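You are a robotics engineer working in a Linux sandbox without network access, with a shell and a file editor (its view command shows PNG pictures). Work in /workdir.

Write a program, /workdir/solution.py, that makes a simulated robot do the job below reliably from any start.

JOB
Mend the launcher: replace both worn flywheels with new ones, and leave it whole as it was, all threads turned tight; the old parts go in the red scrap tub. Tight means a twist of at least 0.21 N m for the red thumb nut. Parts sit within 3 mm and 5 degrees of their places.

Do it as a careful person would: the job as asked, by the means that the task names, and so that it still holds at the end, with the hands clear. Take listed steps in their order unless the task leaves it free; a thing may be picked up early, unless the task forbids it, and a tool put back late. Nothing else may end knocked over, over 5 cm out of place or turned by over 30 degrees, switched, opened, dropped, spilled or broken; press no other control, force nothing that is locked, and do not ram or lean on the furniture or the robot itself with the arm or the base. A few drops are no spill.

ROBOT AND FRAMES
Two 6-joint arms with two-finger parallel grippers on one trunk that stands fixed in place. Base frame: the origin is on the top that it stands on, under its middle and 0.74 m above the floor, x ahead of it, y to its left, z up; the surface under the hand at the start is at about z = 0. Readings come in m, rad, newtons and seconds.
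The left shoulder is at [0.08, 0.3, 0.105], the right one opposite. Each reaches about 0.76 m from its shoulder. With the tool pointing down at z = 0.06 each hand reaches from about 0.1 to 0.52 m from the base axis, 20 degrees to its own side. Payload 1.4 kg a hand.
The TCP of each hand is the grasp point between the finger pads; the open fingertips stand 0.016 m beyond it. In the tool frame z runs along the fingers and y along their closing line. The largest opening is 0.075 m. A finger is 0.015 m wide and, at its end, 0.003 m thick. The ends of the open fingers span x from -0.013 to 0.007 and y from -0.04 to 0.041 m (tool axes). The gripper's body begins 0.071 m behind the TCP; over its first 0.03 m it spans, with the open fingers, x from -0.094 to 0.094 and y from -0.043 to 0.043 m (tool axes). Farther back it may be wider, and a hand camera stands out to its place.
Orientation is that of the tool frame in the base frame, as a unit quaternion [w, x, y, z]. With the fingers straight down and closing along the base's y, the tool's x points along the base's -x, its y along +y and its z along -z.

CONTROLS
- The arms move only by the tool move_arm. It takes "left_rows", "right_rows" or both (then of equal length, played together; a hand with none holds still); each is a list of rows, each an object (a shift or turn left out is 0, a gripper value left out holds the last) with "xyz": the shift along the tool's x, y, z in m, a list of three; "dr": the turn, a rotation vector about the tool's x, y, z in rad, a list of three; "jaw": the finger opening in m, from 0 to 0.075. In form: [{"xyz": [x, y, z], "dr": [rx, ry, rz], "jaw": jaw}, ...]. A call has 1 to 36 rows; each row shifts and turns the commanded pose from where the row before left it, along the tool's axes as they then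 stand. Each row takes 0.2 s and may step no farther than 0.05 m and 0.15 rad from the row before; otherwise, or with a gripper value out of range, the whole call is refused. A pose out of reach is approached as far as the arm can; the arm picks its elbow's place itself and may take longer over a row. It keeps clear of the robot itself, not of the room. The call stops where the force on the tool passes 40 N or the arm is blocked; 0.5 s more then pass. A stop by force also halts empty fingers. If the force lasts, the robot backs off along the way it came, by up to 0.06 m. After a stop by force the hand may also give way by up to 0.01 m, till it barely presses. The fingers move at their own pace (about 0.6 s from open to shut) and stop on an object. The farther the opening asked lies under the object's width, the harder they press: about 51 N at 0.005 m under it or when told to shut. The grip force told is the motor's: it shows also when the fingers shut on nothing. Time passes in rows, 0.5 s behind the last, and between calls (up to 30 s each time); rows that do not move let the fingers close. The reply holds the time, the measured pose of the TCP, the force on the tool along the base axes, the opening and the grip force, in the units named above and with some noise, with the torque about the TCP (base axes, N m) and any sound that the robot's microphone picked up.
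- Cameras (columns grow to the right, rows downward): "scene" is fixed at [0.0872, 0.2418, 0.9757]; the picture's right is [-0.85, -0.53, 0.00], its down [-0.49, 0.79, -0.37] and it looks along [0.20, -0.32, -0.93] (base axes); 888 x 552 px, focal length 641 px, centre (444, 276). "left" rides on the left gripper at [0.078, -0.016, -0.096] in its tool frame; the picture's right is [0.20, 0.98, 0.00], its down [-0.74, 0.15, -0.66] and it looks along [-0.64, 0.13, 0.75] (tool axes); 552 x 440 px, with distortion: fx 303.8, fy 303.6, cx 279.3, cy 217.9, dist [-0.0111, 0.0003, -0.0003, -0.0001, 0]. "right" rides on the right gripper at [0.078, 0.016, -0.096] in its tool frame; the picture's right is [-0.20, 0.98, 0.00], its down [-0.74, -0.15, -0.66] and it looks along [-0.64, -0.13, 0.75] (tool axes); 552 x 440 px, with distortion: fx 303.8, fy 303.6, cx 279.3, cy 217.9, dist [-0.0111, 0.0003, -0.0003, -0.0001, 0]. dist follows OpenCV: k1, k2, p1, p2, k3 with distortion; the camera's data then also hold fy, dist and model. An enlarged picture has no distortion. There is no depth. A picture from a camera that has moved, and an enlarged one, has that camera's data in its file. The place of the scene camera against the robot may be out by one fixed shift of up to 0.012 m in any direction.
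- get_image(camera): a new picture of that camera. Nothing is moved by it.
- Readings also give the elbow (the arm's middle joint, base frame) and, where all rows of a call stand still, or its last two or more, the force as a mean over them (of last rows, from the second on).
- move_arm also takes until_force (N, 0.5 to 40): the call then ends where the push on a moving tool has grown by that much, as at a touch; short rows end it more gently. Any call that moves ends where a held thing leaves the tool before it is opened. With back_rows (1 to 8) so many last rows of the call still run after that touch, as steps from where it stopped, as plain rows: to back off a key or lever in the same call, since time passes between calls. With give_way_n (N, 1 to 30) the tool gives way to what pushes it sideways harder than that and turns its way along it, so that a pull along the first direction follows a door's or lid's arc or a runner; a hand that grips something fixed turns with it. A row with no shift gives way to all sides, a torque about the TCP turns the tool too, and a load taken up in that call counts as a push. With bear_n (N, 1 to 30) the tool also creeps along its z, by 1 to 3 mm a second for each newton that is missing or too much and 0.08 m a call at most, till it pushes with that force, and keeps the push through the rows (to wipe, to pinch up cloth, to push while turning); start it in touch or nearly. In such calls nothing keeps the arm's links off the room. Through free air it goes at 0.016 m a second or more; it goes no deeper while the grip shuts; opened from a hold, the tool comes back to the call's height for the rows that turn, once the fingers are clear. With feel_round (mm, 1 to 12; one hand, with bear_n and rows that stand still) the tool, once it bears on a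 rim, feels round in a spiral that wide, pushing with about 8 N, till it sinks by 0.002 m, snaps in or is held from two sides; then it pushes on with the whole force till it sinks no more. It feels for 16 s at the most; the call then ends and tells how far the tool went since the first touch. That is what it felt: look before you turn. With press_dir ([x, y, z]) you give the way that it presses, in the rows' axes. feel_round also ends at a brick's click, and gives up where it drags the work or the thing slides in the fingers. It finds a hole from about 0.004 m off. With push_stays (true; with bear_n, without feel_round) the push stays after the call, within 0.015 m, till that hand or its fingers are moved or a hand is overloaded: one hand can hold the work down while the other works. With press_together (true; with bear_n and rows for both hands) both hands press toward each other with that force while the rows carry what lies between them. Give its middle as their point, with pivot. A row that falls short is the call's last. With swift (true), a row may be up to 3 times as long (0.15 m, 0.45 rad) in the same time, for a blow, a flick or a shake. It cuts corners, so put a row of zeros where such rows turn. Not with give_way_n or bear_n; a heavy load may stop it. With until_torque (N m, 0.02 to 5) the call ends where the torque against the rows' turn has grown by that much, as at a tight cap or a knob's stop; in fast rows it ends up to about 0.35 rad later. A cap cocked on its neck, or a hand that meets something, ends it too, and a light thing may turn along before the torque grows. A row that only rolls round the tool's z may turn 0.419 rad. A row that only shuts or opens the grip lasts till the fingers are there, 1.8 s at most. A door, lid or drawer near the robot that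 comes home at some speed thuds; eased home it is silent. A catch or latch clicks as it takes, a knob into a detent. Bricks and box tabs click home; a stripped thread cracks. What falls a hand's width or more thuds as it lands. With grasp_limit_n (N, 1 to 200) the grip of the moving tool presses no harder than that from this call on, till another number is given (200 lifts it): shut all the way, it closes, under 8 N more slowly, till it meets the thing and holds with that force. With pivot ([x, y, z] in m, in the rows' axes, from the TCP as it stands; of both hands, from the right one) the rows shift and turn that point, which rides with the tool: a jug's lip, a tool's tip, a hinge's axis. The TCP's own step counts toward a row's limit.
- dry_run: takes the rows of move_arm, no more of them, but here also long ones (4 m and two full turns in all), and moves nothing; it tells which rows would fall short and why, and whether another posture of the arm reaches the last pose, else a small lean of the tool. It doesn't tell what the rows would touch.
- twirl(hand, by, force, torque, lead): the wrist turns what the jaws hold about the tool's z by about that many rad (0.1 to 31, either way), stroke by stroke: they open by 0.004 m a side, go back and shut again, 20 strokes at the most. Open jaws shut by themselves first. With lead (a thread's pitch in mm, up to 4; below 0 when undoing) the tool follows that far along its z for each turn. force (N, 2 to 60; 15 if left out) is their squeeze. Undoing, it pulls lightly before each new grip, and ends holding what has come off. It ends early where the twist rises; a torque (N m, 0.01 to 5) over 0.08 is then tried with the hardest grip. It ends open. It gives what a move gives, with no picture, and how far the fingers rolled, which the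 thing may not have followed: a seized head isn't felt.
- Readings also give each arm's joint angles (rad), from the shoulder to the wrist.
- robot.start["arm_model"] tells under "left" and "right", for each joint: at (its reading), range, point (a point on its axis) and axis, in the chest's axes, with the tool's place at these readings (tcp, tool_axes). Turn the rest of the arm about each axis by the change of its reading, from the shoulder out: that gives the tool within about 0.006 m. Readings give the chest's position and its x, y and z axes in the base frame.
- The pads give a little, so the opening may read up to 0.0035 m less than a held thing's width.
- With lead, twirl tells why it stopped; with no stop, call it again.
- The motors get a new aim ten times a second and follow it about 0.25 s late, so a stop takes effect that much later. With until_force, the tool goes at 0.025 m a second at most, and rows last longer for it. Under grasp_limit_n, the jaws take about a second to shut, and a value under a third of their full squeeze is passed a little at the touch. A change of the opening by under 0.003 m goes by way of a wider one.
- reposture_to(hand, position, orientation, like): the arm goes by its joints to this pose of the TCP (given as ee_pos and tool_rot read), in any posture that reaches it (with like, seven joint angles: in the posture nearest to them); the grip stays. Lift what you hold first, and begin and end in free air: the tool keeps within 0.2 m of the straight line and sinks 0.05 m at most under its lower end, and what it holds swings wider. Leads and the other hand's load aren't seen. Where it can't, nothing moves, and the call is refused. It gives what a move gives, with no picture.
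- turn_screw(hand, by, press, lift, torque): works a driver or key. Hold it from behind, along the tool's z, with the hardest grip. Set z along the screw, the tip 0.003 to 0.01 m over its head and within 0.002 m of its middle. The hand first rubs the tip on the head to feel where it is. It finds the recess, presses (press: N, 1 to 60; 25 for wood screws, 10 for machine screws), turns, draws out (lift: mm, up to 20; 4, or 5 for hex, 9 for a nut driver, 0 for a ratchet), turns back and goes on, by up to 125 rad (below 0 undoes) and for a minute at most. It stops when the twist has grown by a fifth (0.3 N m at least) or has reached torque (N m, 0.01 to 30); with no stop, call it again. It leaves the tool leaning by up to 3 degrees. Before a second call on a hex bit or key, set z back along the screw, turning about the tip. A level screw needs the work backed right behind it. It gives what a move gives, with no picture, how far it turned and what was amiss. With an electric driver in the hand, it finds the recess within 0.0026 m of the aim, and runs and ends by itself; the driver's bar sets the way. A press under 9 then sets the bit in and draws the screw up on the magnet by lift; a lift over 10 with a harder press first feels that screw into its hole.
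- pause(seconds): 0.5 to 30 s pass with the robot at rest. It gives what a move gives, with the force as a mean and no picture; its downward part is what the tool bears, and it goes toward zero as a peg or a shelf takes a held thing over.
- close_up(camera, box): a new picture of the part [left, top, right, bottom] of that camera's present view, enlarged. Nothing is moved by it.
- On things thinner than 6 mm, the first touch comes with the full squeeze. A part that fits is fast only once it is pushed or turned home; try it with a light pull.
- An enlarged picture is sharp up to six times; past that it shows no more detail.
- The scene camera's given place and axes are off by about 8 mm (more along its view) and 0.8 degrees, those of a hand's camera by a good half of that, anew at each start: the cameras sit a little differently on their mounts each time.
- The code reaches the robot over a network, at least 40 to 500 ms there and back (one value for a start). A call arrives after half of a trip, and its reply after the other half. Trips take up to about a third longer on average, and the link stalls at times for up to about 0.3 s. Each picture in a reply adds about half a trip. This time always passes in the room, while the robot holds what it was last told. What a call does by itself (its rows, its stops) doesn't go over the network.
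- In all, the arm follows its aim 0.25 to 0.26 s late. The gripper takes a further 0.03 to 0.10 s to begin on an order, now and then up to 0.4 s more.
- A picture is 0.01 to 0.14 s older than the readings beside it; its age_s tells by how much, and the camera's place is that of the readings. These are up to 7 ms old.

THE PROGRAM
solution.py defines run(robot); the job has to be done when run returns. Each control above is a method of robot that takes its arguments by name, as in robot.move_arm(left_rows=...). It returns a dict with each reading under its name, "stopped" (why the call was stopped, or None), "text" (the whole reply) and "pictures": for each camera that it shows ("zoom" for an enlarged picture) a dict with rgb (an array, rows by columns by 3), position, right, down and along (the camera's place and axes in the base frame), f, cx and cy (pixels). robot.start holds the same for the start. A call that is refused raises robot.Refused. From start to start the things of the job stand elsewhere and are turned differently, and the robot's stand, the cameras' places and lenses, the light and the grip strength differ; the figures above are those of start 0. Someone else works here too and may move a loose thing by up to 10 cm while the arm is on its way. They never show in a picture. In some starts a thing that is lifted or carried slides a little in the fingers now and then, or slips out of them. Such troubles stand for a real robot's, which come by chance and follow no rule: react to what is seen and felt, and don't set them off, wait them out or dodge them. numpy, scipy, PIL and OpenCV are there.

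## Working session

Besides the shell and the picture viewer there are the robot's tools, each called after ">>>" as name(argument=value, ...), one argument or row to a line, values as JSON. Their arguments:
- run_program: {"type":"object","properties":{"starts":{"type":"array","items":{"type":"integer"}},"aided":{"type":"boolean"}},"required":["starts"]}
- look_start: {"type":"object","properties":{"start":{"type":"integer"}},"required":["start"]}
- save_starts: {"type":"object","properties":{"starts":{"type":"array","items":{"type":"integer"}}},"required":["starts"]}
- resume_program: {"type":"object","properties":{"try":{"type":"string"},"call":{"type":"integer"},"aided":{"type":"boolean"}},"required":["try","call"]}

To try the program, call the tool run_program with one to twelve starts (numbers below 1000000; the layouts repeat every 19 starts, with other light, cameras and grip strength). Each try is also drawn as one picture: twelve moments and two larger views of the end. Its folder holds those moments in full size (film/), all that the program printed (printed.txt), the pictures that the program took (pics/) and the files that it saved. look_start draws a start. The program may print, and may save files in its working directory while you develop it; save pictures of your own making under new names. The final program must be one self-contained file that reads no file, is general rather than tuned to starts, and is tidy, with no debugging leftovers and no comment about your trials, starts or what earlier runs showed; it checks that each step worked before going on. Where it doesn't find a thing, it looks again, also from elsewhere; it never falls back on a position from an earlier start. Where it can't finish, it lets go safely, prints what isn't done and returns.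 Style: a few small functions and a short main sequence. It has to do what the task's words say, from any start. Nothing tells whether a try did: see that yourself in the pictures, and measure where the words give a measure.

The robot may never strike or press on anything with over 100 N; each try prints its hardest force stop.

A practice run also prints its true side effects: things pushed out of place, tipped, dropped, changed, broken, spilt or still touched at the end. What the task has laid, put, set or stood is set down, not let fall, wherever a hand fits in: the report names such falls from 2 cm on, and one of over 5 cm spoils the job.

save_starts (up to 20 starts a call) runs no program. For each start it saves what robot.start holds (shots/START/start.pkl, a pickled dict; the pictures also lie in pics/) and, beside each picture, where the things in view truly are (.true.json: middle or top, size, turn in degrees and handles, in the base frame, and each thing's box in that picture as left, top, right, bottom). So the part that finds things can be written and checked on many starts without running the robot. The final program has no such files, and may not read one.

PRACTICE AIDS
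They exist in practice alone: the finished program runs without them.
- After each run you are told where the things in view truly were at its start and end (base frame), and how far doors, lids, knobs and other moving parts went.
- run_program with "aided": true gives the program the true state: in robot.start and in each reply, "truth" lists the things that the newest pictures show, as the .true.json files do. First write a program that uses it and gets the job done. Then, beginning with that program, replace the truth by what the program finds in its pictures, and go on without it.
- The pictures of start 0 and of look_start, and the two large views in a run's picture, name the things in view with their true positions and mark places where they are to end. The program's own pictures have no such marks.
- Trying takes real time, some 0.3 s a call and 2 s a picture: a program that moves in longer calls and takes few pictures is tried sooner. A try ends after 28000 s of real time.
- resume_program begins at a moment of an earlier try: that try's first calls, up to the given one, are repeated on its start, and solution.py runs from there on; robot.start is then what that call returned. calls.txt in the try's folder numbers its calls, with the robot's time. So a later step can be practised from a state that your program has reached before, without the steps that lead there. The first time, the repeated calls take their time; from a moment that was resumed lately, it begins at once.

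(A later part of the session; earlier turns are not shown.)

View /tmp/b.png

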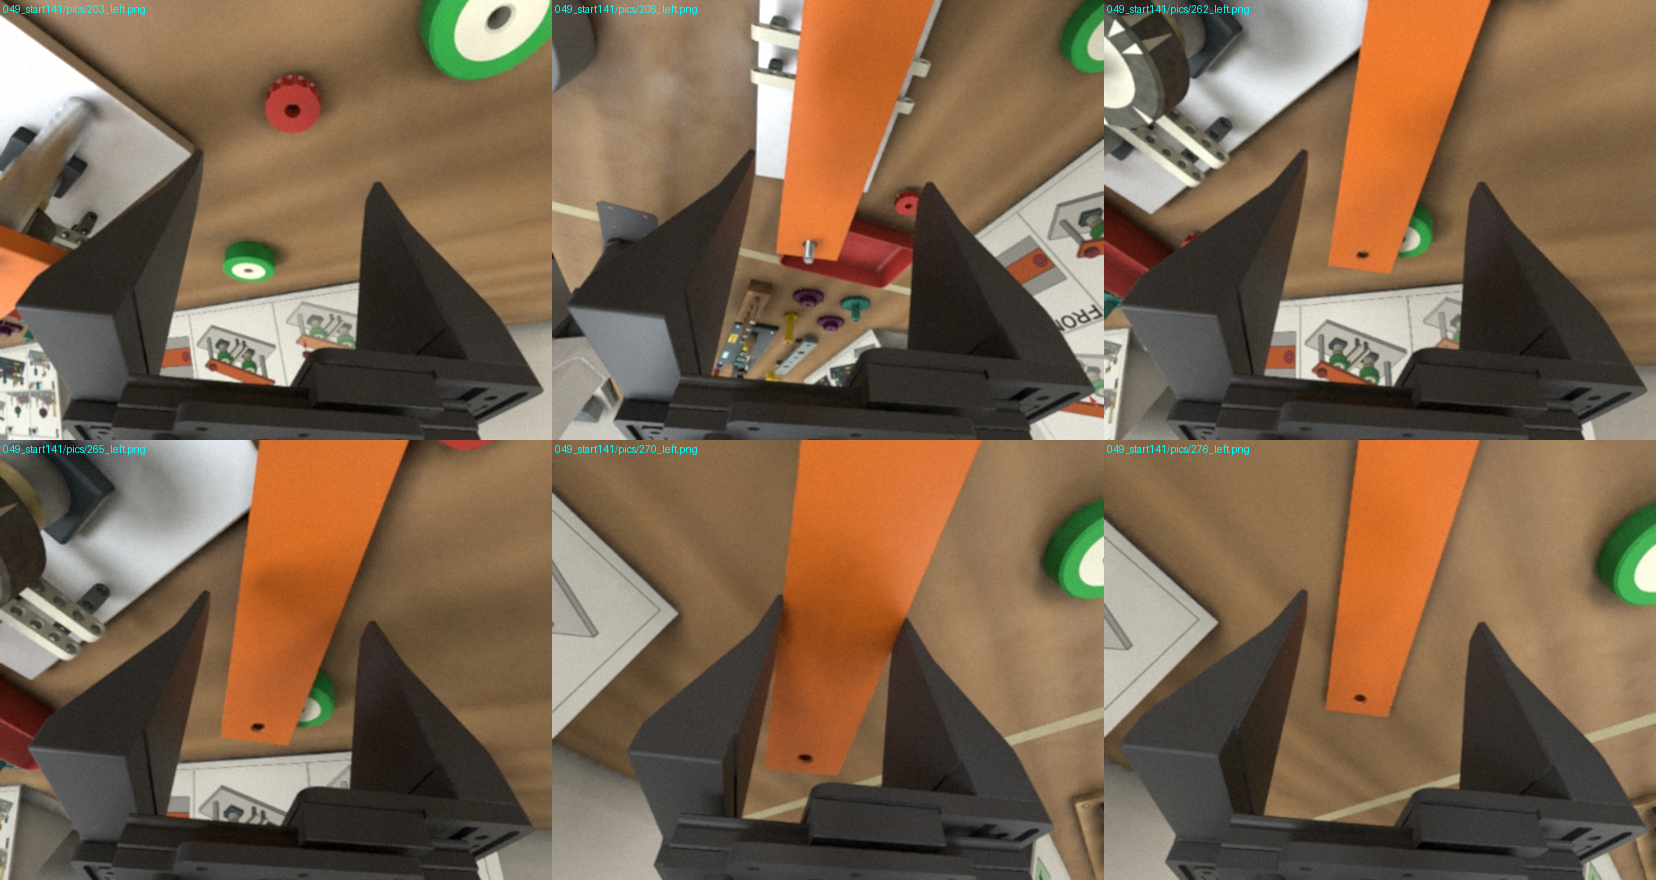

